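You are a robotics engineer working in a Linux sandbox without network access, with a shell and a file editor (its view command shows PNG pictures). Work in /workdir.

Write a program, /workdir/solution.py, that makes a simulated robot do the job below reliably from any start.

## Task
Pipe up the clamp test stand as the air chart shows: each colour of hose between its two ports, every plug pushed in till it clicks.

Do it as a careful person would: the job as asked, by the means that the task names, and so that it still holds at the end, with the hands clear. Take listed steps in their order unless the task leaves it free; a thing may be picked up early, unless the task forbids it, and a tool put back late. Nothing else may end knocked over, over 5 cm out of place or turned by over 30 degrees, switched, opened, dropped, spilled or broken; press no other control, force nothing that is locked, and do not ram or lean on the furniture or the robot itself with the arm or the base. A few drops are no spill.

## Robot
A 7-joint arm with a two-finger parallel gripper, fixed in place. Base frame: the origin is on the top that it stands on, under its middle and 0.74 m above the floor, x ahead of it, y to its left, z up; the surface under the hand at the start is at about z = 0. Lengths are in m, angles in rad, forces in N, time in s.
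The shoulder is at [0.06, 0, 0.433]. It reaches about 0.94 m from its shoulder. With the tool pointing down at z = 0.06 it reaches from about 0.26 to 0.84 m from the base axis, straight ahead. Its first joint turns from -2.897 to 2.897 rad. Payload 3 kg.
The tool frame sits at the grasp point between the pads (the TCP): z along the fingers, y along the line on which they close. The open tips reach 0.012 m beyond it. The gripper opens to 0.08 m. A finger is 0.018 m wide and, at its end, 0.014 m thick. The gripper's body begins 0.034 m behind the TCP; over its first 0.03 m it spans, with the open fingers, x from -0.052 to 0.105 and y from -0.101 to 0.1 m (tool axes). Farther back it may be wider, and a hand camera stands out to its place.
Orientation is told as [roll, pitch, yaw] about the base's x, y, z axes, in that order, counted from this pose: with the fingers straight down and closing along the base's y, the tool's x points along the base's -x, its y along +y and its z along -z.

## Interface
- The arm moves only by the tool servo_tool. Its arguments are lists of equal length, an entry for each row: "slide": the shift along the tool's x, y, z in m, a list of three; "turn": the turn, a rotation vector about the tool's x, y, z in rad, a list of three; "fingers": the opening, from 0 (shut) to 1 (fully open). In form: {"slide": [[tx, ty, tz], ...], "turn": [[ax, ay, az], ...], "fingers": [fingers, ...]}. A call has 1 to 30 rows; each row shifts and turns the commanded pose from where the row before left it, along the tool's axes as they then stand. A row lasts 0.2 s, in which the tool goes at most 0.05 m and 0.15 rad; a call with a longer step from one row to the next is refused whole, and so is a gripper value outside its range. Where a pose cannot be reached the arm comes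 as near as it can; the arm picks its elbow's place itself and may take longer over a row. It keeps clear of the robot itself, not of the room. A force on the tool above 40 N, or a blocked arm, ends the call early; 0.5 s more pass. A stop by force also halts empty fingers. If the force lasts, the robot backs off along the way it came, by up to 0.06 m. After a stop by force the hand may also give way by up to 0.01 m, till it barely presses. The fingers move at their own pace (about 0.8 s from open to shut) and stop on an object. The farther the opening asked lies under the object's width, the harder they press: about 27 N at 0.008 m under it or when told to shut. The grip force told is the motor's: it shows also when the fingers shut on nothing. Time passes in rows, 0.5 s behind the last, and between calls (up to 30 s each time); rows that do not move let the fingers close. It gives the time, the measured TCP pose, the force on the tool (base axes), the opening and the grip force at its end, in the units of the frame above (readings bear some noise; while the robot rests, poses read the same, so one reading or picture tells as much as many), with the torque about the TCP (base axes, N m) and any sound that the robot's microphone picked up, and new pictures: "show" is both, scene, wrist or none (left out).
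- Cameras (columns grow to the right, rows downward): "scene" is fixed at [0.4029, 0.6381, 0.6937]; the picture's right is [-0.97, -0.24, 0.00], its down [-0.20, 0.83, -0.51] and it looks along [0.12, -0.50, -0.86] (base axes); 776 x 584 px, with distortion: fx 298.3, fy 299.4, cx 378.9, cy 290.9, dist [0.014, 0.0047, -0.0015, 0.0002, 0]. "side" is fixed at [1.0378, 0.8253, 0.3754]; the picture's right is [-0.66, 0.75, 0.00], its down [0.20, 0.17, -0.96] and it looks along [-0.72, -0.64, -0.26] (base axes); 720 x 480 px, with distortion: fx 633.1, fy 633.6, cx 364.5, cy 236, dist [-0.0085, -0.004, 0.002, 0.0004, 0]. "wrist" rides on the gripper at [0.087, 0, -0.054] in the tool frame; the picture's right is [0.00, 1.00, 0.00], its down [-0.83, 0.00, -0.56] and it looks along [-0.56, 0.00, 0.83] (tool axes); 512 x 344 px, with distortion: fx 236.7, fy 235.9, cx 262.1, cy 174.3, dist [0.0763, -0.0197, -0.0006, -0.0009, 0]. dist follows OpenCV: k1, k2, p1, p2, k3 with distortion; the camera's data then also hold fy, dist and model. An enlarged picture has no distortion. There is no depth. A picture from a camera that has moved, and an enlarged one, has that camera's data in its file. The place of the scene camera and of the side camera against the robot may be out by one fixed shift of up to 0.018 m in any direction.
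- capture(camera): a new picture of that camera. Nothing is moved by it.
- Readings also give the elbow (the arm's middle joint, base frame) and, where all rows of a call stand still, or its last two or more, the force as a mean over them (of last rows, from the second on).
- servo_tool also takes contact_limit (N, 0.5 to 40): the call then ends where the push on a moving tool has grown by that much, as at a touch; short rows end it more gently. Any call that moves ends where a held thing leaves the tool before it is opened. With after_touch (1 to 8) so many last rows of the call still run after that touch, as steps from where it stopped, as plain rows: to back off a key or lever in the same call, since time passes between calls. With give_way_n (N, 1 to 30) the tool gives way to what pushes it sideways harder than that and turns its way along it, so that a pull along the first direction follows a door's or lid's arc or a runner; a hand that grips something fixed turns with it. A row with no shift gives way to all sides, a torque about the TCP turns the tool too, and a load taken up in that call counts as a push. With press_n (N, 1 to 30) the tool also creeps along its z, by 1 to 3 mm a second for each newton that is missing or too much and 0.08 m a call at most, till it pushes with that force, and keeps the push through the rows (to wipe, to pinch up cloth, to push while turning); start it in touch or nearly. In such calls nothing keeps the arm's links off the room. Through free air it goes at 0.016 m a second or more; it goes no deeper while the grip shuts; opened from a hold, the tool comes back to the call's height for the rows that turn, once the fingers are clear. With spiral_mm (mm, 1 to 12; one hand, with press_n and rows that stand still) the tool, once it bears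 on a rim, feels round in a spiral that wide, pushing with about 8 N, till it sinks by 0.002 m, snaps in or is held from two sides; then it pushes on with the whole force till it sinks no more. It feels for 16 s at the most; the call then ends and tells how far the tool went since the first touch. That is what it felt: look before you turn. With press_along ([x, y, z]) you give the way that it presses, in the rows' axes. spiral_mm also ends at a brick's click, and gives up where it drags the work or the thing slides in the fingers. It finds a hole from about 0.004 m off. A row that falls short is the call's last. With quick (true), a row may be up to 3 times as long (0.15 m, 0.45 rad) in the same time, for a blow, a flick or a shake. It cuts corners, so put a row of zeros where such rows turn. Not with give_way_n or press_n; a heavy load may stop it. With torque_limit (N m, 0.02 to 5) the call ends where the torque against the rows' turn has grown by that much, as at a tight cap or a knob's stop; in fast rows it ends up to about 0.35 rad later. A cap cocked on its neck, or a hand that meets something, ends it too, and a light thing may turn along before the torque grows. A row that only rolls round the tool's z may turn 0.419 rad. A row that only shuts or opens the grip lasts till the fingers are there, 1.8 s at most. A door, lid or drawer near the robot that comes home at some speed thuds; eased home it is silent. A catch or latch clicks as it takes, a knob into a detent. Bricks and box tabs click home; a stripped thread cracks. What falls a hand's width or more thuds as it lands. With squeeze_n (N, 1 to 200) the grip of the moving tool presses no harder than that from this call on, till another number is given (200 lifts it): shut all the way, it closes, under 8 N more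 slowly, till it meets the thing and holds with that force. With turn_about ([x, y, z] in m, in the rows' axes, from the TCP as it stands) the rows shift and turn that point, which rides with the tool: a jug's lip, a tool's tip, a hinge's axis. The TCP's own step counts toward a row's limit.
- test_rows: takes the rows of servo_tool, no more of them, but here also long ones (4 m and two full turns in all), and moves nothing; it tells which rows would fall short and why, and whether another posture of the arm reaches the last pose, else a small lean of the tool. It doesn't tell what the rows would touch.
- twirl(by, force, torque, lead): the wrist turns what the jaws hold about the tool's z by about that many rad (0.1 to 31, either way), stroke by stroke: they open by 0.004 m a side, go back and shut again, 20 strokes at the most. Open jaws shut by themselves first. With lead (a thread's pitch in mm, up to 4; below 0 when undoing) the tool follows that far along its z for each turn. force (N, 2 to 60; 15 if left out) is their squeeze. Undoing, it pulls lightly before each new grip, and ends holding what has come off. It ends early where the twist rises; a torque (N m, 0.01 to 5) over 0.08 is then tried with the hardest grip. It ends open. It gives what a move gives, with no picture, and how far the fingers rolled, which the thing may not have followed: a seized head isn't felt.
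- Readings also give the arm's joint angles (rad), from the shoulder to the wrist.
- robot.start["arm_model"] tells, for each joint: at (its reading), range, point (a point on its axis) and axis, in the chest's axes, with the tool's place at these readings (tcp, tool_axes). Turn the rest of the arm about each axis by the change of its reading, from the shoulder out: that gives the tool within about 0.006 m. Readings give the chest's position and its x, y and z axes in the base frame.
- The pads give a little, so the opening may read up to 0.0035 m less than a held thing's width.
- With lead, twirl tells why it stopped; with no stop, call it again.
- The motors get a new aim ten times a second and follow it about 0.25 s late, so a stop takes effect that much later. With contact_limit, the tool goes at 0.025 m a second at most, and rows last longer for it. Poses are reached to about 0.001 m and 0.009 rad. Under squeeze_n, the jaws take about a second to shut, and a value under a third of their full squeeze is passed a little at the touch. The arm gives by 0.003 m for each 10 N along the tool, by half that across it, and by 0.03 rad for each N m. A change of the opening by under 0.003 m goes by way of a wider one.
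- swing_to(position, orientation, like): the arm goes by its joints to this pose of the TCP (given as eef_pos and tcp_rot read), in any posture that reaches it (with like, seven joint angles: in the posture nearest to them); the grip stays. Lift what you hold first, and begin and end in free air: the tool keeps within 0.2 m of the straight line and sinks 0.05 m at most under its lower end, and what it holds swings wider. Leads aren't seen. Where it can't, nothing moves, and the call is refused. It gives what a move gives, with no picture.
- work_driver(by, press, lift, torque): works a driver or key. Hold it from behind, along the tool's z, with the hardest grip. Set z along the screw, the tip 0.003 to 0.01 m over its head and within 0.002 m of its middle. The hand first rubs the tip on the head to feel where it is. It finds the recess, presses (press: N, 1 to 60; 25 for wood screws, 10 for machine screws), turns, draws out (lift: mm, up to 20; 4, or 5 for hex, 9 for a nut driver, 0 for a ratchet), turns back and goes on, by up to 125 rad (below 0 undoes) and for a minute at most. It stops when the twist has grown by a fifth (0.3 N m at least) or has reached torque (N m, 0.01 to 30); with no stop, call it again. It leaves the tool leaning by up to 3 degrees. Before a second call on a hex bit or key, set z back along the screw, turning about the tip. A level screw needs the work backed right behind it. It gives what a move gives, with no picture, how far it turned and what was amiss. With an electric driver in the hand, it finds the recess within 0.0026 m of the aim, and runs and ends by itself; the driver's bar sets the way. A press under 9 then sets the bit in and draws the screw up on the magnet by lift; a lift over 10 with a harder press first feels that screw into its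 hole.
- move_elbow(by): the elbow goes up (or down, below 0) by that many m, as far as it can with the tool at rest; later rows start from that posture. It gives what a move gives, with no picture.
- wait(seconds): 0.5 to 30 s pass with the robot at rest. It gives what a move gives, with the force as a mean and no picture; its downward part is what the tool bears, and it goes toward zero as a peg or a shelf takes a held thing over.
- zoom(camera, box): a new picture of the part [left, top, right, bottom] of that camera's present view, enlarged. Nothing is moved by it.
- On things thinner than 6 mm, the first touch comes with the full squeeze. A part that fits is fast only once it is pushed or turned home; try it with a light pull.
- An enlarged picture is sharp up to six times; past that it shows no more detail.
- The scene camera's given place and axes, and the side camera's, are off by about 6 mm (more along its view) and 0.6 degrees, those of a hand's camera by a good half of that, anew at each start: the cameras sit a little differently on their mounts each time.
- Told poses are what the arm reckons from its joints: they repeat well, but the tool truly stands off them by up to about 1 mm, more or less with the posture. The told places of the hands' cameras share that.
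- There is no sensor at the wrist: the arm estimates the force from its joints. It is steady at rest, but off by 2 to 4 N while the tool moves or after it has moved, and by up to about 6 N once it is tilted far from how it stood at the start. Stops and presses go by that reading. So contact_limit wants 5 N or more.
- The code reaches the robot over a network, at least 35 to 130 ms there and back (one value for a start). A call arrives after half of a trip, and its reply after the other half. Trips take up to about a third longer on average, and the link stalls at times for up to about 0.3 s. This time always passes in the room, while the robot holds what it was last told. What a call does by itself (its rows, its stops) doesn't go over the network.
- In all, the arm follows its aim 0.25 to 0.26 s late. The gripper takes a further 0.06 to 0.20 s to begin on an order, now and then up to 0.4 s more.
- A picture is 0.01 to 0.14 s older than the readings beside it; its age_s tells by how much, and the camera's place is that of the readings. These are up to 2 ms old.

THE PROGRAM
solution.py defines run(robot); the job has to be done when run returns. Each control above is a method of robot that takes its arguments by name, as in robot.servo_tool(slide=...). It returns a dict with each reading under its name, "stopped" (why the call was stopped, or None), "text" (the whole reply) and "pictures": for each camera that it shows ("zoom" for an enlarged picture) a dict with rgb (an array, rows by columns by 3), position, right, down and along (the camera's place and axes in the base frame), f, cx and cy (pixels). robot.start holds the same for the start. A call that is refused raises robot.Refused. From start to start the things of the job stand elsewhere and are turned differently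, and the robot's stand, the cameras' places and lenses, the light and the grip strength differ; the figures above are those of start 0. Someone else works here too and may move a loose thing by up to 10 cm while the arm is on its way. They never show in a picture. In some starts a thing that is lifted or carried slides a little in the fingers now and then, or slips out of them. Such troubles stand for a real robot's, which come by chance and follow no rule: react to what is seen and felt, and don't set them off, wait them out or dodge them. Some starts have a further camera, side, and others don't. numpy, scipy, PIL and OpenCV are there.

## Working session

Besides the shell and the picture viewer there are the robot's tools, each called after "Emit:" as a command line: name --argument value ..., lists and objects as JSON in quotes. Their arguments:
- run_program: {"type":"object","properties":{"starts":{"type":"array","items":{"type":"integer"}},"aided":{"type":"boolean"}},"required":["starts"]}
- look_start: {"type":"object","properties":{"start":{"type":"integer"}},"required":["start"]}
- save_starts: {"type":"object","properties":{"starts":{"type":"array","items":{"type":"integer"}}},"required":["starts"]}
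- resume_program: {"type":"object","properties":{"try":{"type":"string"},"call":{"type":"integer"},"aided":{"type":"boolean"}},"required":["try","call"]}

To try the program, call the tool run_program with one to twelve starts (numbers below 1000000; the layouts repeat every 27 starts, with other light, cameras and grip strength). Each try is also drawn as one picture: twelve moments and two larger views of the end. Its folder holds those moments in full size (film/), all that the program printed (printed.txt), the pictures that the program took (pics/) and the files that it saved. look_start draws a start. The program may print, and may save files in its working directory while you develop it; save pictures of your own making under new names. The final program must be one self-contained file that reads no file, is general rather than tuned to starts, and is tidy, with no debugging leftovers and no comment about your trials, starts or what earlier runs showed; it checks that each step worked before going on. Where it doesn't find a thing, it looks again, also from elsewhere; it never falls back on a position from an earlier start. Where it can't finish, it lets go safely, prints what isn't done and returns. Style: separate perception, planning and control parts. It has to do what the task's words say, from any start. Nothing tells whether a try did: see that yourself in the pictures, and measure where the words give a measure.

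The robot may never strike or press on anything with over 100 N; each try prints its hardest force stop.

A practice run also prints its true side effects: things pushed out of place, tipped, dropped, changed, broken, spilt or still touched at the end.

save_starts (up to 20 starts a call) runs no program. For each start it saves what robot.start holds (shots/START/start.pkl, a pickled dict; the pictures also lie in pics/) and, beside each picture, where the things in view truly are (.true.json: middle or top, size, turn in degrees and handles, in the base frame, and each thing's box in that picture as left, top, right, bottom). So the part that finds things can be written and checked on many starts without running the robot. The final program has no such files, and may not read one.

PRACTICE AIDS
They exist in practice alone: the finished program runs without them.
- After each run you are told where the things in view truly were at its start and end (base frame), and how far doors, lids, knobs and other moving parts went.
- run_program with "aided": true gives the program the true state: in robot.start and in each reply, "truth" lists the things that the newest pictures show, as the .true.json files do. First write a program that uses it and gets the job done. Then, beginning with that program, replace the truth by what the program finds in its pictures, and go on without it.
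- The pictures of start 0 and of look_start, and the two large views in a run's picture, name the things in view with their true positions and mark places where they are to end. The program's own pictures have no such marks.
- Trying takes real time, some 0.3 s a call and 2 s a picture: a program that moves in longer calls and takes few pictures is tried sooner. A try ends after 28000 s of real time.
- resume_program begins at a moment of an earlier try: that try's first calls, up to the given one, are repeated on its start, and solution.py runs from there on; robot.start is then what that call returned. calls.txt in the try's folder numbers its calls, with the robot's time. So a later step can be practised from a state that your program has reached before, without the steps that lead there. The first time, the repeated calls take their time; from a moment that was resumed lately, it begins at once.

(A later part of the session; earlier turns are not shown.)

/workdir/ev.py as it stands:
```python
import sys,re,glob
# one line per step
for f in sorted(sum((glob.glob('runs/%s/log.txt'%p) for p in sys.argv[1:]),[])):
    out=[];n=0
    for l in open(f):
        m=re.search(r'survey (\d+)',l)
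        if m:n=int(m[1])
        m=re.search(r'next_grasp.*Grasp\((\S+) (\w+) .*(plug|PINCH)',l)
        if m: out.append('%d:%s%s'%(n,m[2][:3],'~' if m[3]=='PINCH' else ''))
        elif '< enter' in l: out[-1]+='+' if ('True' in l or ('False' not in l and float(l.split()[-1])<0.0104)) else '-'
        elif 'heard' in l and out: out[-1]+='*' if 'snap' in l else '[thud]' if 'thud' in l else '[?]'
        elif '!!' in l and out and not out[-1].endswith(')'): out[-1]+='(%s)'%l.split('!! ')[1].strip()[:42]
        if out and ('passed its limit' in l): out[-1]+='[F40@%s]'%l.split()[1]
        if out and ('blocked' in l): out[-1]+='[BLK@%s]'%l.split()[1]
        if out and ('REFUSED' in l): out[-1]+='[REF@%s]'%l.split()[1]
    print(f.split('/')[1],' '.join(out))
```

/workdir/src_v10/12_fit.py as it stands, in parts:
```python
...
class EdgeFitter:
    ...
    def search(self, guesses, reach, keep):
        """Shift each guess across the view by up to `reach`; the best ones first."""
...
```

Emit:
run_program --starts '[177,186,187,188,190,193,195,197,199,204]'

```text
start 177: the program ran to its end; ended at 1422 s after 1027 calls; force stops 0; side effects: none; picture: runs/040_start177/film.png
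truly, at the start (base frame, m): green air hose middle [0.495, 0.368, 0.004]; green air plug middle [0.715, 0.364, 0.007], turned -90.0 degrees; green air plug middle [0.274, 0.365, 0.007], turned -90.0 degrees; black air hose middle [0.587, 0.306, 0.004]; black air plug middle [0.808, 0.302, 0.007], turned -90.0 degrees; black air plug middle [0.367, 0.303, 0.007], turned -90.0 degrees; red air hose middle [0.417, 0.256, 0.004]; red air plug middle [0.635, 0.275, 0.007], turned -75.0 degrees; red air plug middle [0.196, 0.253, 0.007], turned -88.0 degrees; yellow air hose middle [0.496, 0.254, 0.005]; yellow air plug middle [0.716, 0.255, 0.007], turned -93.0 degrees; yellow air plug middle [0.277, 0.24, 0.007], turned -88.0 degrees; blue air hose middle [0.404, 0.205, 0.004]; blue air plug middle [0.625, 0.211, 0.007], turned -89.0 degrees; blue air plug middle [0.184, 0.204, 0.007], turned -89.0 degrees
truly, at the end (base frame, m): green air hose middle [0.332, 0.091, 0.087]; green air plug middle [0.327, 0.066, 0.08], turned -59.0 degrees; green air plug middle [0.438, 0.127, 0.068], turned 0.0 degrees; black air hose middle [0.623, 0.09, 0.094]; black air plug middle [0.48, 0.127, 0.068], turned -97.0 degrees; black air plug middle [0.712, 0.041, 0.08], turned -81.0 degrees; red air hose middle [0.643, 0.156, 0.152]; red air plug middle [0.564, 0.127, 0.068], turned 134.0 degrees; red air plug middle [0.692, 0.133, 0.068], turned -152.0 degrees; yellow air hose middle [0.265, 0.126, 0.071]; yellow air plug middle [0.396, 0.127, 0.068], turned -97.0 degrees; yellow air plug middle [0.238, 0.066, 0.08], turned 150.0 degrees; blue air hose middle [0.505, 0.092, 0.103]; blue air plug middle [0.522, 0.127, 0.068], turned 79.0 degrees; blue air plug middle [0.623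, 0.041, 0.08], turned 57.0 degrees
With the red hose: the plug has moved too far in the fingers.
All ten plugs have clicked in.

start 186: the program ran to its end; ended at 1161 s after 851 calls; force stops 0; side effects: none; picture: runs/040_start186/film.png
truly, at the start (base frame, m): green air hose middle [0.29, 0.295, 0.004]; green air plug middle [0.51, 0.314, 0.007], turned -86.0 degrees; green air plug middle [0.072, 0.264, 0.007], turned -81.0 degrees; black air hose middle [0.49, 0.326, 0.004]; black air plug middle [0.711, 0.341, 0.007], turned -86.0 degrees; black air plug middle [0.271, 0.305, 0.007], turned -85.0 degrees; red air hose middle [0.464, 0.266, 0.004]; red air plug middle [0.67, 0.322, 0.007], turned -55.0 degrees; red air plug middle [0.245, 0.26, 0.007], turned -88.0 degrees; yellow air hose middle [0.533, 0.262, 0.004]; yellow air plug middle [0.752, 0.263, 0.007], turned -94.0 degrees; yellow air plug middle [0.315, 0.242, 0.007], turned -91.0 degrees; blue air hose middle [0.355, 0.212, 0.004]; blue air plug middle [0.575, 0.21, 0.007], turned -91.0 degrees; blue air plug middle [0.134, 0.22, 0.007], turned -92.0 degrees; air chart middle [0.394, -0.141, 0.133], turned 175.0 degrees
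truly, at the end (base frame, m): green air hose middle [0.345, 0.116, 0.095]; green air plug middle [0.327, 0.066, 0.08], turned -56.0 degrees; green air plug middle [0.438, 0.127, 0.068], turned -56.0 degrees; black air hose middle [0.635, 0.1, 0.088]; black air plug middle [0.712, 0.041, 0.08], turned 34.0 degrees; black air plug middle [0.48, 0.127, 0.068], turned -163.0 degrees; red air hose middle [0.679, 0.132, 0.083]; red air plug middle [0.692, 0.133, 0.068], turned 126.0 degrees; red air plug middle [0.564, 0.127, 0.068], turned -27.0 degrees; yellow air hose middle [0.275, 0.093, 0.077]; yellow air plug middle [0.238, 0.066, 0.08], turned -60.0 degrees; yellow air plug middle [0.396, 0.127, 0.068], turned -120.0 degrees; blue air hose middle [0.545, 0.027, 0.104]; blue air plug middle [0.623, 0.041, 0.08], turned -93.0 degrees; blue air plug middle [0.522, 0.127, 0.068], turned -114.0 degrees
With the blue hose: the plug has moved too far in the fingers.
All ten plugs have clicked in.

start 187: the program ran to its end; ended at 1064 s after 816 calls; force stops 0; side effects: none; picture: runs/040_start187/film.png
truly, at the start (base frame, m): green air hose middle [0.381, 0.403, 0.004]; green air plug middle [0.602, 0.411, 0.007], turned -88.0 degrees; green air plug middle [0.161, 0.39, 0.007], turned -87.0 degrees; black air hose middle [0.564, 0.341, 0.003]; black air plug middle [0.784, 0.343, 0.007], turned -88.0 degrees; black air plug middle [0.344, 0.337, 0.007], turned -87.0 degrees; red air hose middle [0.33, 0.315, 0.004]; red air plug middle [0.549, 0.306, 0.007], turned -82.0 degrees; red air plug middle [0.111, 0.337, 0.007], turned -94.0 degrees; yellow air hose middle [0.542, 0.343, 0.004]; yellow air plug middle [0.756, 0.392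, 0.007], turned -79.0 degrees; yellow air plug middle [0.329, 0.287, 0.007], turned -82.0 degrees; blue air hose middle [0.409, 0.272, 0.004]; blue air plug middle [0.629, 0.255, 0.007], turned -95.0 degrees; blue air plug middle [0.19, 0.294, 0.007], turned -96.0 degrees
truly, at the end (base frame, m): green air hose middle [0.346, 0.148, 0.084]; green air plug middle [0.327, 0.116, 0.08], turned -49.0 degrees; green air plug middle [0.438, 0.177, 0.068], turned 24.0 degrees; black air hose middle [0.624, 0.126, 0.092]; black air plug middle [0.48, 0.177, 0.068], turned -134.0 degrees; black air plug middle [0.712, 0.091, 0.08], turned -87.0 degrees; red air hose middle [0.65, 0.236, 0.089]; red air plug middle [0.692, 0.183, 0.068], turned 85.0 degrees; red air plug middle [0.564, 0.177, 0.068], turned -17.0 degrees; yellow air hose middle [0.302, 0.097, 0.074]; yellow air plug middle [0.238, 0.116, 0.08], turned -91.0 degrees; yellow air plug middle [0.396, 0.177, 0.068], turned 129.0 degrees; blue air hose middle [0.569, 0.075, 0.083]; blue air plug middle [0.522, 0.177, 0.068], turned 121.0 degrees; blue air plug middle [0.623, 0.091, 0.08], turned 169.0 degrees
All ten plugs have clicked in.

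start 188: the program ran to its end; ended at 1070 s after 795 calls; force stops 0; side effects: none; picture: runs/040_start188/film.png
truly, at the start (base frame, m): green air hose middle [0.486, 0.392, 0.004]; green air plug middle [0.704, 0.368, 0.007], turned -88.0 degrees; green air plug middle [0.267, 0.41, 0.007], turned -95.0 degrees; black air hose middle [0.502, 0.378, 0.004]; black air plug middle [0.718, 0.41, 0.007], turned -89.0 degrees; black air plug middle [0.284, 0.344, 0.007], turned -85.0 degrees; red air hose middle [0.508, 0.265, 0.007]; red air plug middle [0.723, 0.308, 0.007], turned -86.0 degrees; red air plug middle [0.306, 0.18, 0.017], turned -58.0 degrees; yellow air hose middle [0.624, 0.295, 0.004]; yellow air plug middle [0.844, 0.291, 0.007], turned -91.0 degrees; yellow air plug middle [0.403, 0.296, 0.007], turned -90.0 degrees; blue air hose middle [0.408, 0.271, 0.004]; blue air plug middle [0.628, 0.254, 0.007], turned -94.0 degrees; blue air plug middle [0.188, 0.292, 0.007], turned -93.0 degrees
truly, at the end (base frame, m): green air hose middle [0.334, 0.119, 0.091]; green air plug middle [0.327, 0.116, 0.08], turned -64.0 degrees; green air plug middle [0.438, 0.177, 0.068], turned -31.0 degrees; black air hose middle [0.632, 0.145, 0.088]; black air plug middle [0.48, 0.177, 0.068], turned -60.0 degrees; black air plug middle [0.712, 0.091, 0.08], turned -88.0 degrees; red air hose middle [0.657, 0.165, 0.084]; red air plug middle [0.692, 0.183, 0.068], turned 84.0 degrees; red air plug middle [0.564, 0.177, 0.068], turned -36.0 degrees; yellow air hose middle [0.276, 0.143, 0.075]; yellow air plug middle [0.396, 0.177, 0.068], turned 103.0 degrees; yellow air plug middle [0.238, 0.116, 0.08], turned 147.0 degrees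; blue air hose middle [0.521, 0.089, 0.139]; blue air plug middle [0.522, 0.177, 0.068], turned 24.0 degrees; blue air plug middle [0.623, 0.091, 0.08], turned 87.0 degrees
All ten plugs have clicked in.

start 190: the program ran to its end; ended at 1171 s after 875 calls; force stops 0; side effects: none; picture: runs/040_start190/film.png
truly, at the start (base frame, m): green air hose middle [0.321, 0.373, 0.004]; green air plug middle [0.541, 0.381, 0.007], turned -88.0 degrees; green air plug middle [0.1, 0.361, 0.007], turned -87.0 degrees; black air hose middle [0.515, 0.373, 0.003]; black air plug middle [0.731, 0.327, 0.007], turned -102.0 degrees; black air plug middle [0.298, 0.413, 0.007], turned -101.0 degrees; red air hose middle [0.349, 0.308, 0.004]; red air plug middle [0.57, 0.316, 0.007], turned -88.0 degrees; red air plug middle [0.129, 0.306, 0.007], turned -89.0 degrees; yellow air hose middle [0.504, 0.276, 0.004]; yellow air plug middle [0.724, 0.263, 0.007], turned -93.0 degrees; yellow air plug middle [0.283, 0.282, 0.007], turned -92.0 degrees; blue air hose middle [0.318, 0.258, 0.004]; blue air plug middle [0.538, 0.253, 0.007], turned -92.0 degrees; blue air plug middle [0.097, 0.269, 0.007], turned -92.0 degrees; air chart middle [0.438, -0.073, 0.133], turned 178.0 degrees
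truly, at the end (base frame, m): green air hose middle [0.281, 0.152, 0.089]; green air plug middle [0.388, 0.177, 0.068], turned 31.0 degrees; green air plug middle [0.277, 0.116, 0.08], turned 175.0 degrees; black air hose middle [0.583, 0.143, 0.093]; black air plug middle [0.43, 0.177, 0.068], turned -100.0 degrees; black air plug middle [0.662, 0.091, 0.08], turned -87.0 degrees; red air hose middle [0.556, 0.119, 0.137]; red air plug middle [0.514, 0.177, 0.068], turned 25.0 degrees; red air plug middle [0.642, 0.183, 0.068], turned 95.0 degrees; yellow air hose middle [0.233, 0.15, 0.086]; yellow air plug middle [0.188, 0.116, 0.08], turned 150.0 degrees; yellow air plug middle [0.346, 0.177, 0.068], turned 20.0 degrees; blue air hose middle [0.468, 0.098, 0.144]; blue air plug middle [0.573, 0.091, 0.08], turned -33.0 degrees; blue air plug middle [0.472, 0.177, 0.068], turned 143.0 degrees
With the yellow hose: the plug is not where it was seen.
All ten plugs have clicked in.

start 193: the program ran to its end; ended at 1026 s after 785 calls; force stops 0; side effects: none; picture: runs/040_start193/film.png
truly, at the start (base frame, m): green air hose middle [0.262, 0.34, 0.004]; green air plug middle [0.479, 0.378, 0.007], turned -80.0 degrees; green air plug middle [0.046, 0.296, 0.007], turned -79.0 degrees; black air hose middle [0.458, 0.277, 0.004]; black air plug middle [0.678, 0.263, 0.007], turned -93.0 degrees; black air plug middle [0.238, 0.283, 0.007], turned -89.0 degrees; red air hose middle [0.358, 0.312, 0.004]; red air plug middle [0.573, 0.358, 0.007], turned -73.0 degrees; red air plug middle [0.139, 0.291, 0.007], turned -87.0 degrees; yellow air hose middle [0.617, 0.303, 0.005]; yellow air plug middle [0.833, 0.34, 0.007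], turned -86.0 degrees; yellow air plug middle [0.406, 0.24, 0.007], turned -70.0 degrees; blue air hose middle [0.38, 0.255, 0.004]; blue air plug middle [0.601, 0.255, 0.007], turned -90.0 degrees; blue air plug middle [0.159, 0.255, 0.007], turned -91.0 degrees; air chart middle [0.387, -0.096, 0.133], turned 172.0 degrees
truly, at the end (base frame, m): green air hose middle [0.341, 0.161, 0.093]; green air plug middle [0.327, 0.116, 0.08], turned -49.0 degrees; green air plug middle [0.438, 0.177, 0.068], turned -28.0 degrees; black air hose middle [0.623, 0.127, 0.089]; black air plug middle [0.712, 0.091, 0.08], turned 64.0 degrees; black air plug middle [0.48, 0.177, 0.068], turned 85.0 degrees; red air hose middle [0.657, 0.252, 0.118]; red air plug middle [0.692, 0.183, 0.068], turned 118.0 degrees; red air plug middle [0.564, 0.177, 0.068], turned 14.0 degrees; yellow air hose middle [0.31, 0.097, 0.071]; yellow air plug middle [0.238, 0.116, 0.08], turned 1.0 degrees; yellow air plug middle [0.396, 0.177, 0.068], turned 57.0 degrees; blue air hose middle [0.521, 0.15, 0.126]; blue air plug middle [0.522, 0.177, 0.068], turned 20.0 degrees; blue air plug middle [0.623, 0.091, 0.08], turned 87.0 degrees
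All ten plugs have clicked in.

start 195: the program ran to its end; ended at 1037 s after 772 calls; force stops 0; side effects: none; picture: runs/040_start195/film.png
truly, at the start (base frame, m): green air hose middle [0.427, 0.362, 0.004]; green air plug middle [0.647, 0.344, 0.007], turned -94.0 degrees; green air plug middle [0.207, 0.375, 0.007], turned -94.0 degrees; black air hose middle [0.509, 0.253, 0.004]; black air plug middle [0.729, 0.27, 0.007], turned -86.0 degrees; black air plug middle [0.289, 0.232, 0.007], turned -85.0 degrees; red air hose middle [0.351, 0.301, 0.004]; red air plug middle [0.57, 0.291, 0.007], turned -86.0 degrees; red air plug middle [0.134, 0.339, 0.007], turned -100.0 degrees; yellow air hose middle [0.586, 0.228, 0.004]; yellow air plug middle [0.806, 0.218, 0.007], turned -92.0 degrees; yellow air plug middle [0.365, 0.231, 0.007], turned -91.0 degrees; blue air hose middle [0.407, 0.217, 0.004]; blue air plug middle [0.628, 0.208, 0.007], turned -93.0 degrees; blue air plug middle [0.187, 0.232, 0.007], turned -94.0 degrees
truly, at the end (base frame, m): green air hose middle [0.336, 0.082, 0.09]; green air plug middle [0.327, 0.066, 0.08], turned -17.0 degrees; green air plug middle [0.438, 0.127, 0.068], turned -27.0 degrees; black air hose middle [0.633, 0.102, 0.084]; black air plug middle [0.712, 0.041, 0.08], turned 61.0 degrees; black air plug middle [0.48, 0.127, 0.068], turned -164.0 degrees; red air hose middle [0.66, 0.143, 0.071]; red air plug middle [0.692, 0.133, 0.068], turned 89.0 degrees; red air plug middle [0.564, 0.127, 0.068], turned 84.0 degrees; yellow air hose middle [0.274, 0.107, 0.071]; yellow air plug middle [0.238, 0.066, 0.08], turned -114.0 degrees; yellow air plug middle [0.396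, 0.127, 0.068], turned -76.0 degrees; blue air hose middle [0.564, 0.034, 0.071]; blue air plug middle [0.522, 0.127, 0.068], turned 117.0 degrees; blue air plug middle [0.623, 0.041, 0.08], turned 169.0 degrees
All ten plugs have clicked in.

start 197: the program ran to its end; ended at 993 s after 762 calls; force stops 0; side effects: none; picture: runs/040_start197/film.png
truly, at the start (base frame, m): green air hose middle [0.45, 0.414, 0.004]; green air plug middle [0.671, 0.423, 0.007], turned -87.0 degrees; green air plug middle [0.23, 0.399, 0.007], turned -84.0 degrees; black air hose middle [0.524, 0.388, 0.004]; black air plug middle [0.743, 0.373, 0.007], turned -96.0 degrees; black air plug middle [0.306, 0.369, 0.007], turned -76.0 degrees; red air hose middle [0.434, 0.344, 0.004]; red air plug middle [0.652, 0.374, 0.007], turned -82.0 degrees; red air plug middle [0.215, 0.319, 0.007], turned -83.0 degrees; yellow air hose middle [0.6, 0.272, 0.004]; yellow air plug middle [0.82, 0.251, 0.007], turned -95.0 degrees; yellow air plug middle [0.38, 0.287, 0.007], turned -94.0 degrees; blue air hose middle [0.441, 0.261, 0.004]; blue air plug middle [0.661, 0.256, 0.007], turned -92.0 degrees; blue air plug middle [0.22, 0.271, 0.007], turned -92.0 degrees
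truly, at the end (base frame, m): green air hose middle [0.337, 0.116, 0.091]; green air plug middle [0.327, 0.116, 0.08], turned -65.0 degrees; green air plug middle [0.438, 0.177, 0.068], turned 3.0 degrees; black air hose middle [0.626, 0.133, 0.088]; black air plug middle [0.48, 0.177, 0.068], turned -136.0 degrees; black air plug middle [0.712, 0.091, 0.08], turned -105.0 degrees; red air hose middle [0.675, 0.179, 0.084]; red air plug middle [0.692, 0.183, 0.068], turned 85.0 degrees; red air plug middle [0.564, 0.177, 0.068], turned 24.0 degrees; yellow air hose middle [0.278, 0.144, 0.072]; yellow air plug middle [0.396, 0.177, 0.068], turned 100.0 degrees; yellow air plug middle [0.238, 0.116, 0.08], turned 150.0 degrees; blue air hose middle [0.531, 0.076, 0.121]; blue air plug middle [0.522, 0.177, 0.068], turned 93.0 degrees; blue air plug middle [0.623, 0.091, 0.08], turned 88.0 degrees
All ten plugs have clicked in.

start 199: the program ran to its end; ended at 1169 s after 880 calls; force stops 0; side effects: none; picture: runs/040_start199/film.png
truly, at the start (base frame, m): green air hose middle [0.362, 0.397, 0.004]; green air plug middle [0.582, 0.404, 0.007], turned -88.0 degrees; green air plug middle [0.142, 0.385, 0.007], turned -87.0 degrees; black air hose middle [0.523, 0.376, 0.004]; black air plug middle [0.742, 0.396, 0.007], turned -84.0 degrees; black air plug middle [0.304, 0.349, 0.007], turned -84.0 degrees; red air hose middle [0.305, 0.28, 0.004]; red air plug middle [0.52, 0.325, 0.007], turned -83.0 degrees; red air plug middle [0.089, 0.235, 0.007], turned -79.0 degrees; yellow air hose middle [0.541, 0.272, 0.004]; yellow air plug middle [0.761, 0.275, 0.007], turned -90.0 degrees; yellow air plug middle [0.325, 0.237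, 0.007], turned -74.0 degrees; blue air hose middle [0.402, 0.291, 0.004]; blue air plug middle [0.621, 0.304, 0.007], turned -83.0 degrees; blue air plug middle [0.182, 0.29, 0.007], turned -87.0 degrees
truly, at the end (base frame, m): green air hose middle [0.344, 0.154, 0.085]; green air plug middle [0.327, 0.116, 0.08], turned -57.0 degrees; green air plug middle [0.438, 0.177, 0.068], turned 34.0 degrees; black air hose middle [0.632, 0.14, 0.094]; black air plug middle [0.48, 0.177, 0.068], turned -104.0 degrees; black air plug middle [0.712, 0.091, 0.08], turned -87.0 degrees; red air hose middle [0.677, 0.18, 0.085]; red air plug middle [0.692, 0.183, 0.068], turned 27.0 degrees; red air plug middle [0.564, 0.177, 0.068], turned 84.0 degrees; yellow air hose middle [0.278, 0.142, 0.073]; yellow air plug middle [0.238, 0.116, 0.08], turned -89.0 degrees; yellow air plug middle [0.396, 0.177, 0.068], turned 7.0 degrees; blue air hose middle [0.52, 0.09, 0.133]; blue air plug middle [0.522, 0.177, 0.068], turned 24.0 degrees; blue air plug middle [0.623, 0.091, 0.08], turned 87.0 degrees
With the green hose: the fingers missed the hose.
All ten plugs have clicked in.

start 204: the program ran to its end; ended at 999 s after 762 calls; force stops 0; side effects: none; picture: runs/040_start204/film.png
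truly, at the start (base frame, m): green air hose middle [0.495, 0.368, 0.004]; green air plug middle [0.715, 0.364, 0.007], turned -90.0 degrees; green air plug middle [0.274, 0.365, 0.007], turned -90.0 degrees; black air hose middle [0.587, 0.306, 0.004]; black air plug middle [0.808, 0.302, 0.007], turned -90.0 degrees; black air plug middle [0.367, 0.303, 0.007], turned -90.0 degrees; red air hose middle [0.417, 0.256, 0.004]; red air plug middle [0.635, 0.275, 0.007], turned -75.0 degrees; red air plug middle [0.196, 0.253, 0.007], turned -88.0 degrees; yellow air hose middle [0.496, 0.254, 0.005]; yellow air plug middle [0.716, 0.255, 0.007], turned -93.0 degrees; yellow air plug middle [0.277, 0.24, 0.007], turned -88.0 degrees; blue air hose middle [0.404, 0.205, 0.004]; blue air plug middle [0.625, 0.211, 0.007], turned -89.0 degrees; blue air plug middle [0.184, 0.204, 0.007], turned -89.0 degrees
truly, at the end (base frame, m): green air hose middle [0.331, 0.071, 0.09]; green air plug middle [0.438, 0.127, 0.068], turned 26.0 degrees; green air plug middle [0.327, 0.066, 0.08], turned -165.0 degrees; black air hose middle [0.632, 0.1, 0.09]; black air plug middle [0.48, 0.127, 0.068], turned -39.0 degrees; black air plug middle [0.712, 0.041, 0.08], turned -86.0 degrees; red air hose middle [0.683, 0.124, 0.096]; red air plug middle [0.692, 0.133, 0.068], turned 72.0 degrees; red air plug middle [0.564, 0.127, 0.068], turned 24.0 degrees; yellow air hose middle [0.342, 0.066, 0.094]; yellow air plug middle [0.396, 0.127, 0.068], turned 67.0 degrees; yellow air plug middle [0.238, 0.066, 0.08], turned 93.0 degrees; blue air hose middle [0.521, 0.042, 0.139]; blue air plug middle [0.522, 0.127, 0.068], turned 20.0 degrees; blue air plug middle [0.623, 0.041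, 0.08], turned 76.0 degrees
All ten plugs have clicked in.
```

```bash
cd /workdir; python ev.py '040*'; python - <<'EOF'
import glob,re
for f in sorted(glob.glob('runs/040*/log.txt')):
    L=open(f).read().splitlines(); inl=False
    for i,l in enumerate(L):
        if '> let_go' in l: inl=True
        if 'survey' in l: inl=False
        m=re.search(r'F \[(.*?)\]',l)
        big=m and max(abs(x) for x in eval(m[1]))>(8 if inl else 27)
        if (inl and ('STOP' in l or 'OFF' in l)) or big or 'ELBOW' in l or 'thud' in l or 'pop' in l: print(f[5:17],re.sub(' +',' ',l)[:170])
EOF
```

```text
040_start177 1:bla+* 2:bla~ 3:bla+* 4:blu+* 5:blu+* 6:red+* 7:red~ 8:red++(plug_in the plug has moved too far in the ) 9:red+* 10:yel~ 11:yel+* 12:yel~ 13:yel~ 14:yel~ 15:yel+* 16:gre+* 17:gre++*
040_start186 1:bla+* 2:bla--+* 3:yel-+* 4:yel+* 5:gre+* 6:gre~ 7:gre+* 8:blu~ 9:blu(plug_in the plug has moved too far in the ) 10:blu+* 11:blu+* 12:red+* 13:red+*
040_start187 1:yel---+--+* 2:yel+* 3:bla+* 4:bla+* 5:gre+* 6:gre~ 7:gre-+* 8:blu+* 9:blu+* 10:red~ 11:red+* 12:red+*
040_start188 1:bla+* 2:bla+* 3:blu+* 4:blu+* 5:yel~ 6:yel+* 7:yel~ 8:yel+* 9:gre+* 10:gre+* 11:red~ 12:red+* 13:red+*
040_start190 1:bla+* 2:bla+* 3:yel~ 4:yel(take_plug the plug is not where it was see) 5:yel+* 6:yel+* 7:gre+* 8:gre~ 9:gre++* 10:blu~ 11:blu+* 12:blu+* 13:red+* 14:red+*
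040_start193 1:yel+* 2:yel+* 3:gre+* 4:gre~ 5:gre+* 6:bla-+* 7:bla+* 8:blu+* 9:blu~ 10:blu+* 11:red-+* 12:red+*
040_start195 1:bla+* 2:bla+* 3:blu+* 4:blu+* 5:red+* 6:red~ 7:red+* 8:yel~ 9:yel+* 10:yel+* 11:gre+* 12:gre+*
040_start197 1:bla+* 2:bla+* 3:blu+* 4:blu+* 5:red+* 6:red+* 7:yel~ 8:yel+* 9:yel~ 10:yel+* 11:gre+* 12:gre+*
040_start199 1:bla+* 2:bla+* 3:blu+* 4:blu+* 5:yel~ 6:yel+* 7:yel~ 8:yel+* 9:gre+* 10:gre~(take_hose the fingers missed the hose) 11:gre~ 12:gre+* 13:red~ 14:red+* 15:red+*
040_start204 1:bla+* 2:bla~ 3:bla+* 4:blu+* 5:blu+* 6:red+* 7:red+* 8:yel~ 9:yel+* 10:yel+* 11:gre+* 12:gre+*
040_start186  390.7 c310 servo [0.3376, 0.1818, 0.1495] h136 l-58 F [-0.8, 0.1, 0.7] w 0.0218 OFF 0.191 out of reach, approached as far as the arm can: row 1 (row 1: the arm would mee
040_start186  397.3 c312 servo [0.3374, 0.1905, 0.2804] h123 l-22 F [0.2, 1.7, -1.1] w 0.0218 OFF 0.080 out of reach, approached as far as the arm can: row 7 (row 7: the arm would mee
040_start186  401.2 c314 servo [0.337, 0.1926, 0.2808] h155 l-15 F [0.9, 1.6, 0.6] w 0.0218 OFF 0.079 out of reach, approached as far as the arm can: row 6 (row 6: the arm would meet 
040_start186  405.4 c316 servo [0.3373, 0.1943, 0.3019] h135 l-7 F [-0.4, 1.4, -1.1] w 0.0218 OFF 0.058 out of reach, approached as far as the arm can: row 4 (row 4: the arm would mee
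040_start186  409.5 c318 servo [0.3372, 0.1958, 0.3163] h207 l-3 F [-0.6, 0.7, -2.3] w 0.0218 OFF 0.044 out of reach, approached as far as the arm can: row 12 (row 12: the arm would m
040_start187  926.8 c707 servo [0.1852, 0.3381, 0.4517] h403 l-0 F [0.6, -0.7, -1.1] w 0.0148 ELBOW [-0.0221, -0.0869, 0.7371] 
040_start190  484.3 c372 servo [0.2949, 0.22, 0.1682] h140 l-45 F [-0.3, 2.6, 1.0] w 0.0217 OFF 0.172 out of reach, approached as far as the arm can: row 2 (row 2: the arm would meet 
040_start190  489.2 c374 servo [0.2943, 0.2302, 0.2287] h135 l-28 F [0.6, 2.1, 1.2] w 0.0217 OFF 0.133 out of reach, approached as far as the arm can: row 5 (row 5: joint 1 at its end
040_start190  492.8 c376 servo [0.294, 0.2348, 0.227] h154 l-22 F [-0.4, 3.2, -0.2] w 0.0217 OFF 0.134 out of reach, approached as far as the arm can: row 4 (row 4: joint 1 at its end
040_start190  496.4 c378 servo [0.2942, 0.2376, 0.228] h147 l-17 F [1.3, 1.5, -0.5] w 0.0217 OFF 0.132 out of reach, approached as far as the arm can: row 3 (row 3: the arm would meet
040_start190  499.9 c380 servo [0.2947, 0.2403, 0.2295] h177 l-14 F [0.4, 3.2, 0.2] w 0.0217 OFF 0.131 out of reach, approached as far as the arm can: row 5 (row 5: the arm would meet
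040_start190  869.5 c638 servo [0.2418, 0.2872, 0.4516] h180 l-0 F [0.9, 0.4, -1.8] w 0.0148 ELBOW [-0.0751, -0.0671, 0.7232] 
040_start190 1074.6 c786 servo [0.6568, 0.197, 0.0865] h400 l-46 F [-0.3, 1.7, 2.9] w 0.0217 OFF 0.015 out of reach, approached as far as the arm can: row 3 (row 3: the arm is stretch
040_start190 1075.5 c787 servo [0.6567, 0.1976, 0.088] h400 l-46 F [-0.2, 1.6, 3.2] w 0.0217 OFF 0.049 out of reach, approached as far as the arm can: row 1 (row 1: the arm is stretch
040_start193  249.2 c210 servo [0.1895, 0.3134, 0.4517] h148 l0 F [-0.5, 1.7, -1.2] w 0.0148 ELBOW [-0.0799, -0.079, 0.718] 
040_start193  875.9 c666 servo [0.2326, 0.3045, 0.4523] h402 l0 F [-0.5, -0.2, -0.9] w 0.0144 ELBOW [-0.0478, -0.0781, 0.7308] 
040_start193  998.7 c756 servo [0.613, 0.2215, 0.2203] h403 l-52 F [-1.6, 0.8, -4.0] w 0.0217 OFF 0.120 STOP stopped in row 5: the force on the tool changed by as much as was asked; t
040_start193 1002.4 c758 servo [0.6113, 0.2249, 0.2175] h386 l-42 F [-2.4, 0.7, -3.7] w 0.0217 OFF 0.144 STOP stopped in row 4: the force on the tool changed by as much as was asked; 
040_start197  279.8 c236 servo [0.6671, 0.1152, 0.122] h388 l-49 F [-0.9, -0.5, -0.1] w 0.0216 OFF 0.026 out of reach, approached as far as the arm can: row 2 (row 2: the arm is stret
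```

```bash
cd /workdir && cat src/14_scene.py; sed -n 75,170p src/20_reach.py
```

```text
# ---- colours ----------------------------------------------------------------

TINTS = {"red": (0.86, -0.06), "blue": (-0.38, 0.51), "green": (-0.62, -0.48), "yellow": (0.16, -0.93)}
PLATE_TINT = np.array([-0.04, 0.06])


def tint_of(rgb):
    """Red and blue against green, as logarithms: a colour without its brightness."""
    tone = np.log(rgb + 8)
    return tone[..., ::2] - tone[..., 1:2]


def colour_cast(pictures, stand):
    """The tint that light and camera give to grey, judged from the stand's plate."""
    spots = stand.to_base(plane_grid(np.r_[-0.30:-0.14:20j, 0.13:0.17:6j], np.r_[0.0:0.04:8j], PLATE[5]))
    tints = [tint_of(picture.colours_at(spots))[picture.shows(spots)] for picture in pictures]
    return np.median(np.concatenate(tints), axis=0) - PLATE_TINT


def colour_masks(rgb, cast):
    """Where a picture shows each colour of hose, and where bare metal."""
    rgb = cv2.GaussianBlur(rgb, (0, 0), 0.7)
    tint = tint_of(rgb) - cast
    strength = np.linalg.norm(tint, axis=2)
    masks = {}
    for colour, typical in TINTS.items():
        along = tint @ unit(np.array(typical))
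        masks[colour] = (along > 0.48 * np.linalg.norm(typical)) & (along > 0.93 * strength)
    light = np.log(rgb.max(2) + 8)
    shade = cv2.morphologyEx(light, cv2.MORPH_BLACKHAT, np.ones((27, 27), np.uint8))
    grey = (strength < 0.2) & (tint @ (-0.4, 0.9) > -0.06)
    masks["black"] = (strength < 0.2) & (shade > np.where(grey, 0.4, 0.6)) & (light < np.percentile(light, 75) - 0.55)
    masks["black"] &= ~ndimage.binary_dilation(np.any([masks[colour] for colour in TINTS], 0), iterations=2)
    masks["metal"] = grey & ~masks["black"]
    return masks


def inset(mask):
    """How many pixels each point of a mask lies from its rim."""
    return cv2.distanceTransform(mask.astype(np.uint8), cv2.DIST_L2, cv2.DIST_MASK_PRECISE)


class View(Picture):
    """Tiles taken from one place, joined and sorted by colour."""

    def __init__(self, tiles, cast):
        self.f, self.camera, self.eye = tiles[0].f, tiles[0].camera, tiles[0].eye
        spans = np.array([(np.array([(0, 0), tile.rgb.shape[1::-1]]) - tile.middle) / tile.f for tile in tiles])
        self.middle = -self.f * spans.min((0, 1))
        size = tuple(np.int32(self.middle + self.f * spans.max((0, 1))))
        self.rgb = np.zeros(size[::-1] + (3,), np.float32)
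        self.masks = {name: np.zeros(size[::-1], np.float32) for name in COLOURS + ("metal",)}
        for tile in tiles:
            ratio = self.f / tile.f
            placing = np.column_stack([ratio * np.eye(2), self.middle - ratio * tile.middle])
            layers = [(np.float32(mask), self.masks[name]) for name, mask in colour_masks(tile.rgb, cast).items()]
            for layer, whole in layers + [(tile.rgb, self.rgb)]:
                cv2.warpAffine(layer, placing, size, whole, borderMode=cv2.BORDER_TRANSPARENT)
        self.masks = {name: np.uint8(mask > 0.5) for name, mask in self.masks.items()}
        self.insets = {colour: inset(cv2.morphologyEx(self.masks[colour], cv2.MORPH_CLOSE, disc(2)))
                       for colour in COLOURS}

    def sample(self, image, points):
        """Values of an image of this view at any array of points."""
        x, y = np.moveaxis(np.rint(np.clip(self.project(points), 0, np.array(image.shape[::-1]) - 1)), -1, 0)
        return image[y.astype(int), x.astype(int)]

    def blobs(self, colour, least):
        """Middles and radii, in pixels, of the thick patches of a colour."""
        depth = cv2.GaussianBlur(self.insets[colour], (0, 0), 1.5)
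        y, x = np.nonzero((depth == cv2.dilate(depth, disc(7))) & (self.insets[colour] > least))
        return np.column_stack([x, y]).astype(float), self.insets[colour][y, x]

    def at_heights(self, pixels, heights):
        """For each pixel, the points of its ray at these heights."""
        rays = self.rays(pixels)[..., None, :]
        return self.eye + rays * ((heights - self.eye[2]) / rays[..., 2])[..., None]


# ---- the chart --------------------------------------------------------------

def chart_dots(view):
    """The round dots in a view, largest first: (colour, pixel)."""
    circle = heading_vector(np.arange(0.0, 360.0, 10.0))[None, :, :2]
    dots = [(radius, colour, pixel) for colour in COLOURS for pixel, radius in zip(*view.blobs(colour, 4.5))
            if lookup(view.masks[colour], pixel + 1.7 * radius * circle).mean() < 0.17]
    return [dot[1:] for dot in sorted(dots, key=lambda dot: -dot[0])[:24]]


def read_chart(view):
    """The two ports of each colour, or None.

    The chart holds a plan of the stand with a dot of the hose's colour on each port.
    """
    dots = chart_dots(view)
    if len(dots) < len(PORTS):
        return None
    pixels = np.array([pixel for _, pixel in dots])
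    plan = PORT_TOPS[:, :2] * (-1, 1)
    seen, model = pixels @ (1, 1j), plan @ (1, 1j)
    best = (np.inf, None)
    for first, last in itertools.permutations(seen, 2):
        scale = (last - first) / (model[4] - model[0])
        if scale.real > abs(scale.imag):
            gaps = np.abs(first + scale * (model - model[0])[:, None] - seen) / abs(scale)
            match = linear_sum_assignment(gaps)
            best = min(best, (gaps[match].sum(), match[1]), key=lambda item: item[0])
    if best[1] is None:
        return None
    mapping, _ = cv2.findHomography(plan, pixels[best[1]])
    if mapping is None or np.abs(cv2.perspectiveTransform(plan[None], mapping) - pixels[best[1]]).max() > 6:
        return None
    piping = {colour: [port for port, k in zip(PORTS, best[1]) if dots[k][0] == colour] for colour in COLOURS}
    return piping if all(len(ports) == 2 for ports in piping.values()) else None


# ---- hoses and plugs --------------------------------------------------------

@dataclass
class Hose:
    points: np.ndarray      # on its middle line, in no order
    plugs: list             # the loose ones
    ports: set              # where its other plugs stand
    under: set              # colours of the hoses that lie across it


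def middle_line(view, colour):
    """The ridges of a colour's patches, but for broad ones such as the chart's labels."""
    depth = view.insets[colour]
    filled = cv2.morphologyEx(view.masks[colour], cv2.MORPH_CLOSE, disc(5))
    broad = cv2.dilate(cv2.erode(filled, np.ones((15, 41))), np.ones((31, 61))) * (colour in TINTS)
    return (depth > 0.9) & (depth >= cv2.dilate(depth, np.ones((3, 3))) - 0.45) & (broad == 0)


def strands_of(points):
    """The points that hang together in pieces of some length."""
    if len(points) == 0:
        return points
    tree = cKDTree(points)
    count, labels = connected_components(tree.sparse_distance_matrix(tree, 0.009), directed=False)
    lengths = np.array([np.linalg.norm(np.ptp(points[labels == k], axis=0)) for k in range(count)])
    return points[((lengths > 0.025) & (np.bincount(labels) >= 8))[labels]]


def collar_of(views, colour, view, pixel):
    """The point on a pixel's ray where the views agree on a collar, or None."""
    ray = view.at_heights(pixel, np.arange(PLUG_REST, 0.13, 0.002))
    radii = np.array([other.sample(other.insets[colour], ray) * other.camera.to_local(ray)[:, 2] / other.f
                      for other in views])
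    agreed = np.sum((radii > 0.004) & (radii < 0.0105), 0) >= np.where(ray[:, 2] < 0.012, 2, 3)
    score = agreed * (np.minimum(radii, 0.0065).sum(0) + 0.0006 * (ray[:, 2] < 0.008))
    return ray[score.argmax()] if agreed.any() else None


def plug_at(views, colour, collar):
    """How well metal ahead of a collar and hose behind it bear out a plug, and that plug."""
    heading, tilt = (grid.ravel() for grid in np.meshgrid(np.r_[0:360:3.0], np.radians(np.r_[-80:41:10])))
    axes = heading_vector(heading) * np.cos(tilt)[:, None] + np.outer(np.sin(tilt), UP)
    sides = heading_vector(heading + 90)

    def share(name, stations):
        along, across = np.transpose(stations)[..., None, None] / 1000
        return np.array([view.sample(view.masks[name], collar + along * axes + across * sides).mean(0)
                         for view in views])

    metal = share("metal", [(a, b) for a in (10, 14, 18, 22) for b in (-5.5, -3, 0, 3, 5.5)]
                  + [(a, b) for a in (27, 30, 33, 35) for b in (-2, 0, 2)])
    hose = share(colour, [(a, 0) for a in range(-18, -7, 2)])
    beside = share(colour, [(a, b) for a in (-14, -18) for b in (-6, 6)])
    score = np.sort(np.sqrt(metal * hose) - 0.5 * beside, axis=0)[-2:].mean(0) + 0.1 * metal.mean(0)
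    score -= 0.1 + 0.3 * np.minimum(np.abs(tilt), 0.5) + (collar[2] + 0.0375 * axes[:, 2] < 0)
    best = score.argmax()
    axis = axes[best]
    return score[best], Part(collar - COLLAR_AT * axis, axis, np.cross(axis, sides[best]))


def lying_across(views, colour, trace):
    """Colours that fill the gaps in this hose, as seen from above."""
    votes = dict.fromkeys(COLOURS, 0.0)
    for view in views:
        count, labels = cv2.connectedComponents(view.masks[colour])
        sizes = np.bincount(view.sample(labels, trace), minlength=count)
        parts = [np.argwhere(labels == k) for k in range(1, count) if sizes[k] >= 3]
        for first, second in itertools.combinations(parts, 2):
            gaps, nearest = cKDTree(first).query(second, distance_upper_bound=45)
            k = gaps.argmin()
            if np.isfinite(gaps[k]):
                bridge = tuple(np.rint(np.linspace(first[nearest[k]], second[k], 12)).astype(int).T)
                for other in COLOURS:
                    votes[other] += view.masks[other][bridge].mean()
    return {other for other in COLOURS if other != colour and votes[other] > 0.9}


class HoseFinder:
    """Finds the hoses in three views from above."""

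    def __init__(self, stand, piping):
        self.stand, self.piping = stand, piping
        self.dark_marks = None

    def open_ports(self, views):
        """The ports whose bare hole shows in two of the views."""
        return {port for port, top in zip(PORTS, self.stand.to_base(PORT_TOPS))
                if sum(centre_of_hole(view, top) is not None for view in views) >= 2}

    def find(self, views, latched):
        if self.dark_marks is None:
            self.dark_marks = [(view, cv2.dilate(view.masks["black"], disc(4))) for view in views]
        hoses = {}
        for colour in COLOURS:
            trace, ports = self._trace(views, colour), latched & set(self.piping[colour])
            plugs = self._plugs(views, colour)[:2 - len(ports)]
            hoses[colour] = Hose(trace, plugs, ports, lying_across(views, colour, trace))
        return hoses

    def _credible(self, points, colour):
        """Whether points are over the bench and no part of the stand, the chart or the robot."""
        local = self.stand.to_local(points)
        x, y, z = np.moveaxis(local, -1, 0)
        marked = np.all([view.sample(marks, points) for view, marks in self.dark_marks], 0)
        return ((np.abs(x) < 0.56) & (y < BENCH_FRONT + 0.01) & (y > CHART_FRONT - 0.03 - 0.3 * z)
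                & (box_distance(local, FITTINGS) > 0.001) & (post_distance(local, PORT_TOPS) > 0.001)
                & (box_distance(points, ROBOT_MOUNT) > 0.004)
                & ~(marked & (colour == "black") & (y < PLATE[3] + 0.008 + 0.2 * z)))

    def _trace(self, views, colour):
        """Points where the middle lines of one colour meet from all views."""
        lines = [middle_line(view, colour) for view in views]
        offsets = [np.minimum(inset(~line), 99) for line in lines]
        heights = np.arange(HOSE_RADIUS, 0.22, 0.002)
        found = []
        for view, line in zip(views, lines):
            pixels = np.argwhere(line)[:, ::-1]
            pixels = pixels[np.unique(pixels // 4, axis=0, return_index=True)[1]]
            rays = view.at_heights(pixels, heights)
            miss = np.sqrt(sum(other.sample(offset, rays) ** 2 for other, offset in zip(views, offsets)))
            best = np.arange(len(rays)), (miss + 8 * heights + 0.7 * (heights > 0.005)).argmin(1)
            found.append(rays[best][miss[best] < 2.1])
        points = np.concatenate(found)
        points = points[np.unique(points // 0.003, axis=0, return_index=True)[1]]
        return strands_of(points[self._credible(points, colour)])

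    def _in_the_open(self, collar):
        local = self.stand.to_local(collar)
        return (local[1] > PLATE[2] and box_distance(local, FITTINGS) > 0.012
                and post_distance(local, PORT_TOPS + UP * (SHOULDER + PLUG_HALF)) > 0.006)

    def _plugs(self, views, colour):
        """The plugs of one colour that lie in the open, the surest first."""
        found = []
        for view in views:
            for pixel in view.blobs(colour, 0.004 * view.f / view.eye[2])[0]:
                collar = collar_of(views, colour, view, pixel)
                if collar is not None and self._credible(collar, colour) and self._in_the_open(collar):
                    found.append(plug_at(views, colour, collar))
        plugs = []
        for score, plug in sorted(found, key=lambda item: -item[0]):
            gaps = [np.linalg.norm(other.point(COLLAR_AT) - plug.point(COLLAR_AT)) for other in plugs]
            if score > 0.55 and min(gaps, default=1) > 0.016:
                plugs.append(plug)
        return plugs


        """How far the elbow stays from wall and pole, and the wrist from the stand, once that is found."""
        if self.stand is None:
            return np.ones((3, len(pivots)))
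        wrist = self.stand.to_local(pivots[:, 5, None] + WRIST_SPAN[:, None] * hinges[:, 5, None])
        return np.array([self.stand.to_local(pivots[:, 3])[:, 1] - ELBOW_LIMIT,
                         box_distance(pivots[:, 3], ROBOT_MOUNT) - ELBOW_RADIUS,
                         box_distance(wrist, [STAND_BULK]).min(1) - WRIST_RADIUS])

    def settle(self, angles, poses, rounds):
        """Bring rows of joint angles to the poses while easing them away from their limits.

        Also gives each row's least margin to a limit, below 0 if the pose is missed.
        """
        tips = np.array([pose.tip for pose in poses])
        wanted = tool_axes(*np.array([(pose.heading, pose.lean) for pose in poses], float).T)
        for left in range(rounds, 0, -1):
            places, axes, pivots, hinges = self.forward(angles)
            error = np.hstack([tips - places, 0.15 * np.cross(axes, wanted, axis=1).sum(2)])
            effect = np.concatenate([np.cross(hinges, places[:, None] - pivots), 0.3 * hinges], 2)
            ease = np.exp((self.low - angles) / 0.3) - np.exp((angles - self.high) / 0.3)
            ease[:, 2] -= 0.15 * angles[:, 2]
            leeway = self.leeway(pivots, hinges)
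            sway = np.cross(hinges[:, :3], pivots[:, 3, None] - pivots[:, :3])
            leftward, forward = 15 * np.exp(-leeway[:2, :, None].clip(0) / 0.05)
            ease[:, :3] += leftward * sway[..., 1] + forward * sway[..., 0]
            ease *= 0.4 * (left > 5 or rounds < 5)
            rest = error - np.einsum("nji,nj->ni", effect, ease)
            push = np.linalg.solve(effect.swapaxes(1, 2) @ effect + 1e-4 * np.eye(6), rest[..., None])
            step = (effect @ push)[..., 0] + ease
            step /= np.maximum(1, np.abs(step).max(1, keepdims=True) / 0.3)
            angles = np.clip(angles + step, self.low, self.high)
            backward = np.abs(angles[:, 0]) + np.abs(angles[:, 2]) > np.pi      # the shoulder has a plainer twin
            angles[backward, :3] = angles[backward, :3] * (1, -1, 1) - np.sign(angles[backward, :3]) * (np.pi, 0, np.pi)
        margin = np.hstack([angles - self.low, self.high - angles, 8 * leeway.T]).min(1)
        return angles, np.where(np.linalg.norm(error, axis=1) < 3e-4, margin, -1.0)

    def solve(self, poses, above=0.0):
        """Postures from which the hand can go down by `above` to the poses, and their margins.

        Each is the better of two: got by turning the hand first, or by leaning it first.
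        """
        upright = [replace(pose, heading=np.clip(pose.heading, *span), lean=0.0)
                   for span in ((0, 500), (180, 280)) for pose in poses]
        targets = poses + poses
        leaning = [replace(first, lean=pose.lean) for first, pose in zip(upright, targets)]
        tips = np.array([pose.tip for pose in targets])
        swing = heading_of(tips - self.points[0]) - heading_of(self.tool.origin - self.points[0])
        wind = np.array([pose.heading for pose in upright]) - 180 - heading_of(-self.tool.axes[:, 0])
        angles = np.tile(self.rest, (len(targets), 1))
        angles[:, [0, 6]] += np.radians([swing, swing - wind]).T
        for starts, ends in ((upright, leaning), (leaning, targets)):
            for share in np.linspace(0.125, 1, 8):
                angles, _ = self.settle(angles, [a.toward(b, share) for a, b in zip(starts, ends)], 2)
        angles, margins = self.settle(angles, targets, 50)
        best = margins.reshape(2, -1).argmax(0) * len(poses) + np.arange(len(poses))
        angles, higher = self.settle(angles[best], [pose.shifted(UP * above) for pose in poses], 12)
        return angles, np.minimum(margins[best], higher)

    def nearest(self, angles, tip, pointing):
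        """A posture like this one with the tool at a place, pointing as asked where the joints allow."""
        def misfit(trial):
            places, axes, *joints = self.forward(trial[None])
            return np.concatenate([(places[0] - tip) / 0.015, (axes[0, :, 2] - pointing) / 0.3, trial - angles,
                                   np.maximum(0.04 - self.leeway(*joints)[:, 0], 0) / 0.015])

        bounds = self.low + 0.15, self.high - 0.15
        return least_squares(misfit, np.clip(angles, *bounds), bounds=bounds, ftol=1e-3).x

    def route(self, first, last, poses):
        """The postures to pass between two others, to go by way of the poses and near the lines between."""
        marks = np.array([(pose.heading, pose.lean, *(100 * pose.tip)) for pose in poses])
        progress = np.cumsum(np.abs(np.diff(marks, axis=0)).sum(1) + 1e-9)
        postures = [self.nearest(first + share * (last - first), pose.tip, pose.frame.axes[:, 2])
                    for pose, share in zip(poses[1:-1], progress / progress[-1])]
        return [posture for a, b in zip([first] + postures, postures + [last])
                for posture in self._split(a, b, 2)][:-1]

    def _split(self, first, last, depth):
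        between = np.linspace(first, last, 5)
        places, axes = self.forward(between)[:2]
        line = np.linspace(places[0], places[-1], 41)
        off_line = np.linalg.norm(places[:, None] - line, axis=2).min(1)
        if depth == 0 or np.all(off_line < np.clip(0.25 * (places[:, 2] - 0.11), 0.01, 0.07)):
            return [last]
        middle = self.nearest(between[2], line[20], unit(axes[0, :, 2] + axes[-1, :, 2]))
        return self._split(first, middle, depth - 1) + self._split(middle, last, depth - 1)

    def pose_of(self, frame, angles):
        """The pose with level jaws that is nearest to a frame of the tool."""
        wound = 180 + np.degrees(angles @ (1, 0, 0.8, 0, -0.9, 0, -1))
        heading = nearest_turn(heading_of(frame.axes[:, 1]) + 90, wound)
        lean = np.arctan2(frame.axes[:, 2] @ heading_vector(heading), -frame.axes[2, 2])
        return Pose(frame.origin, heading, np.degrees(lean))
```

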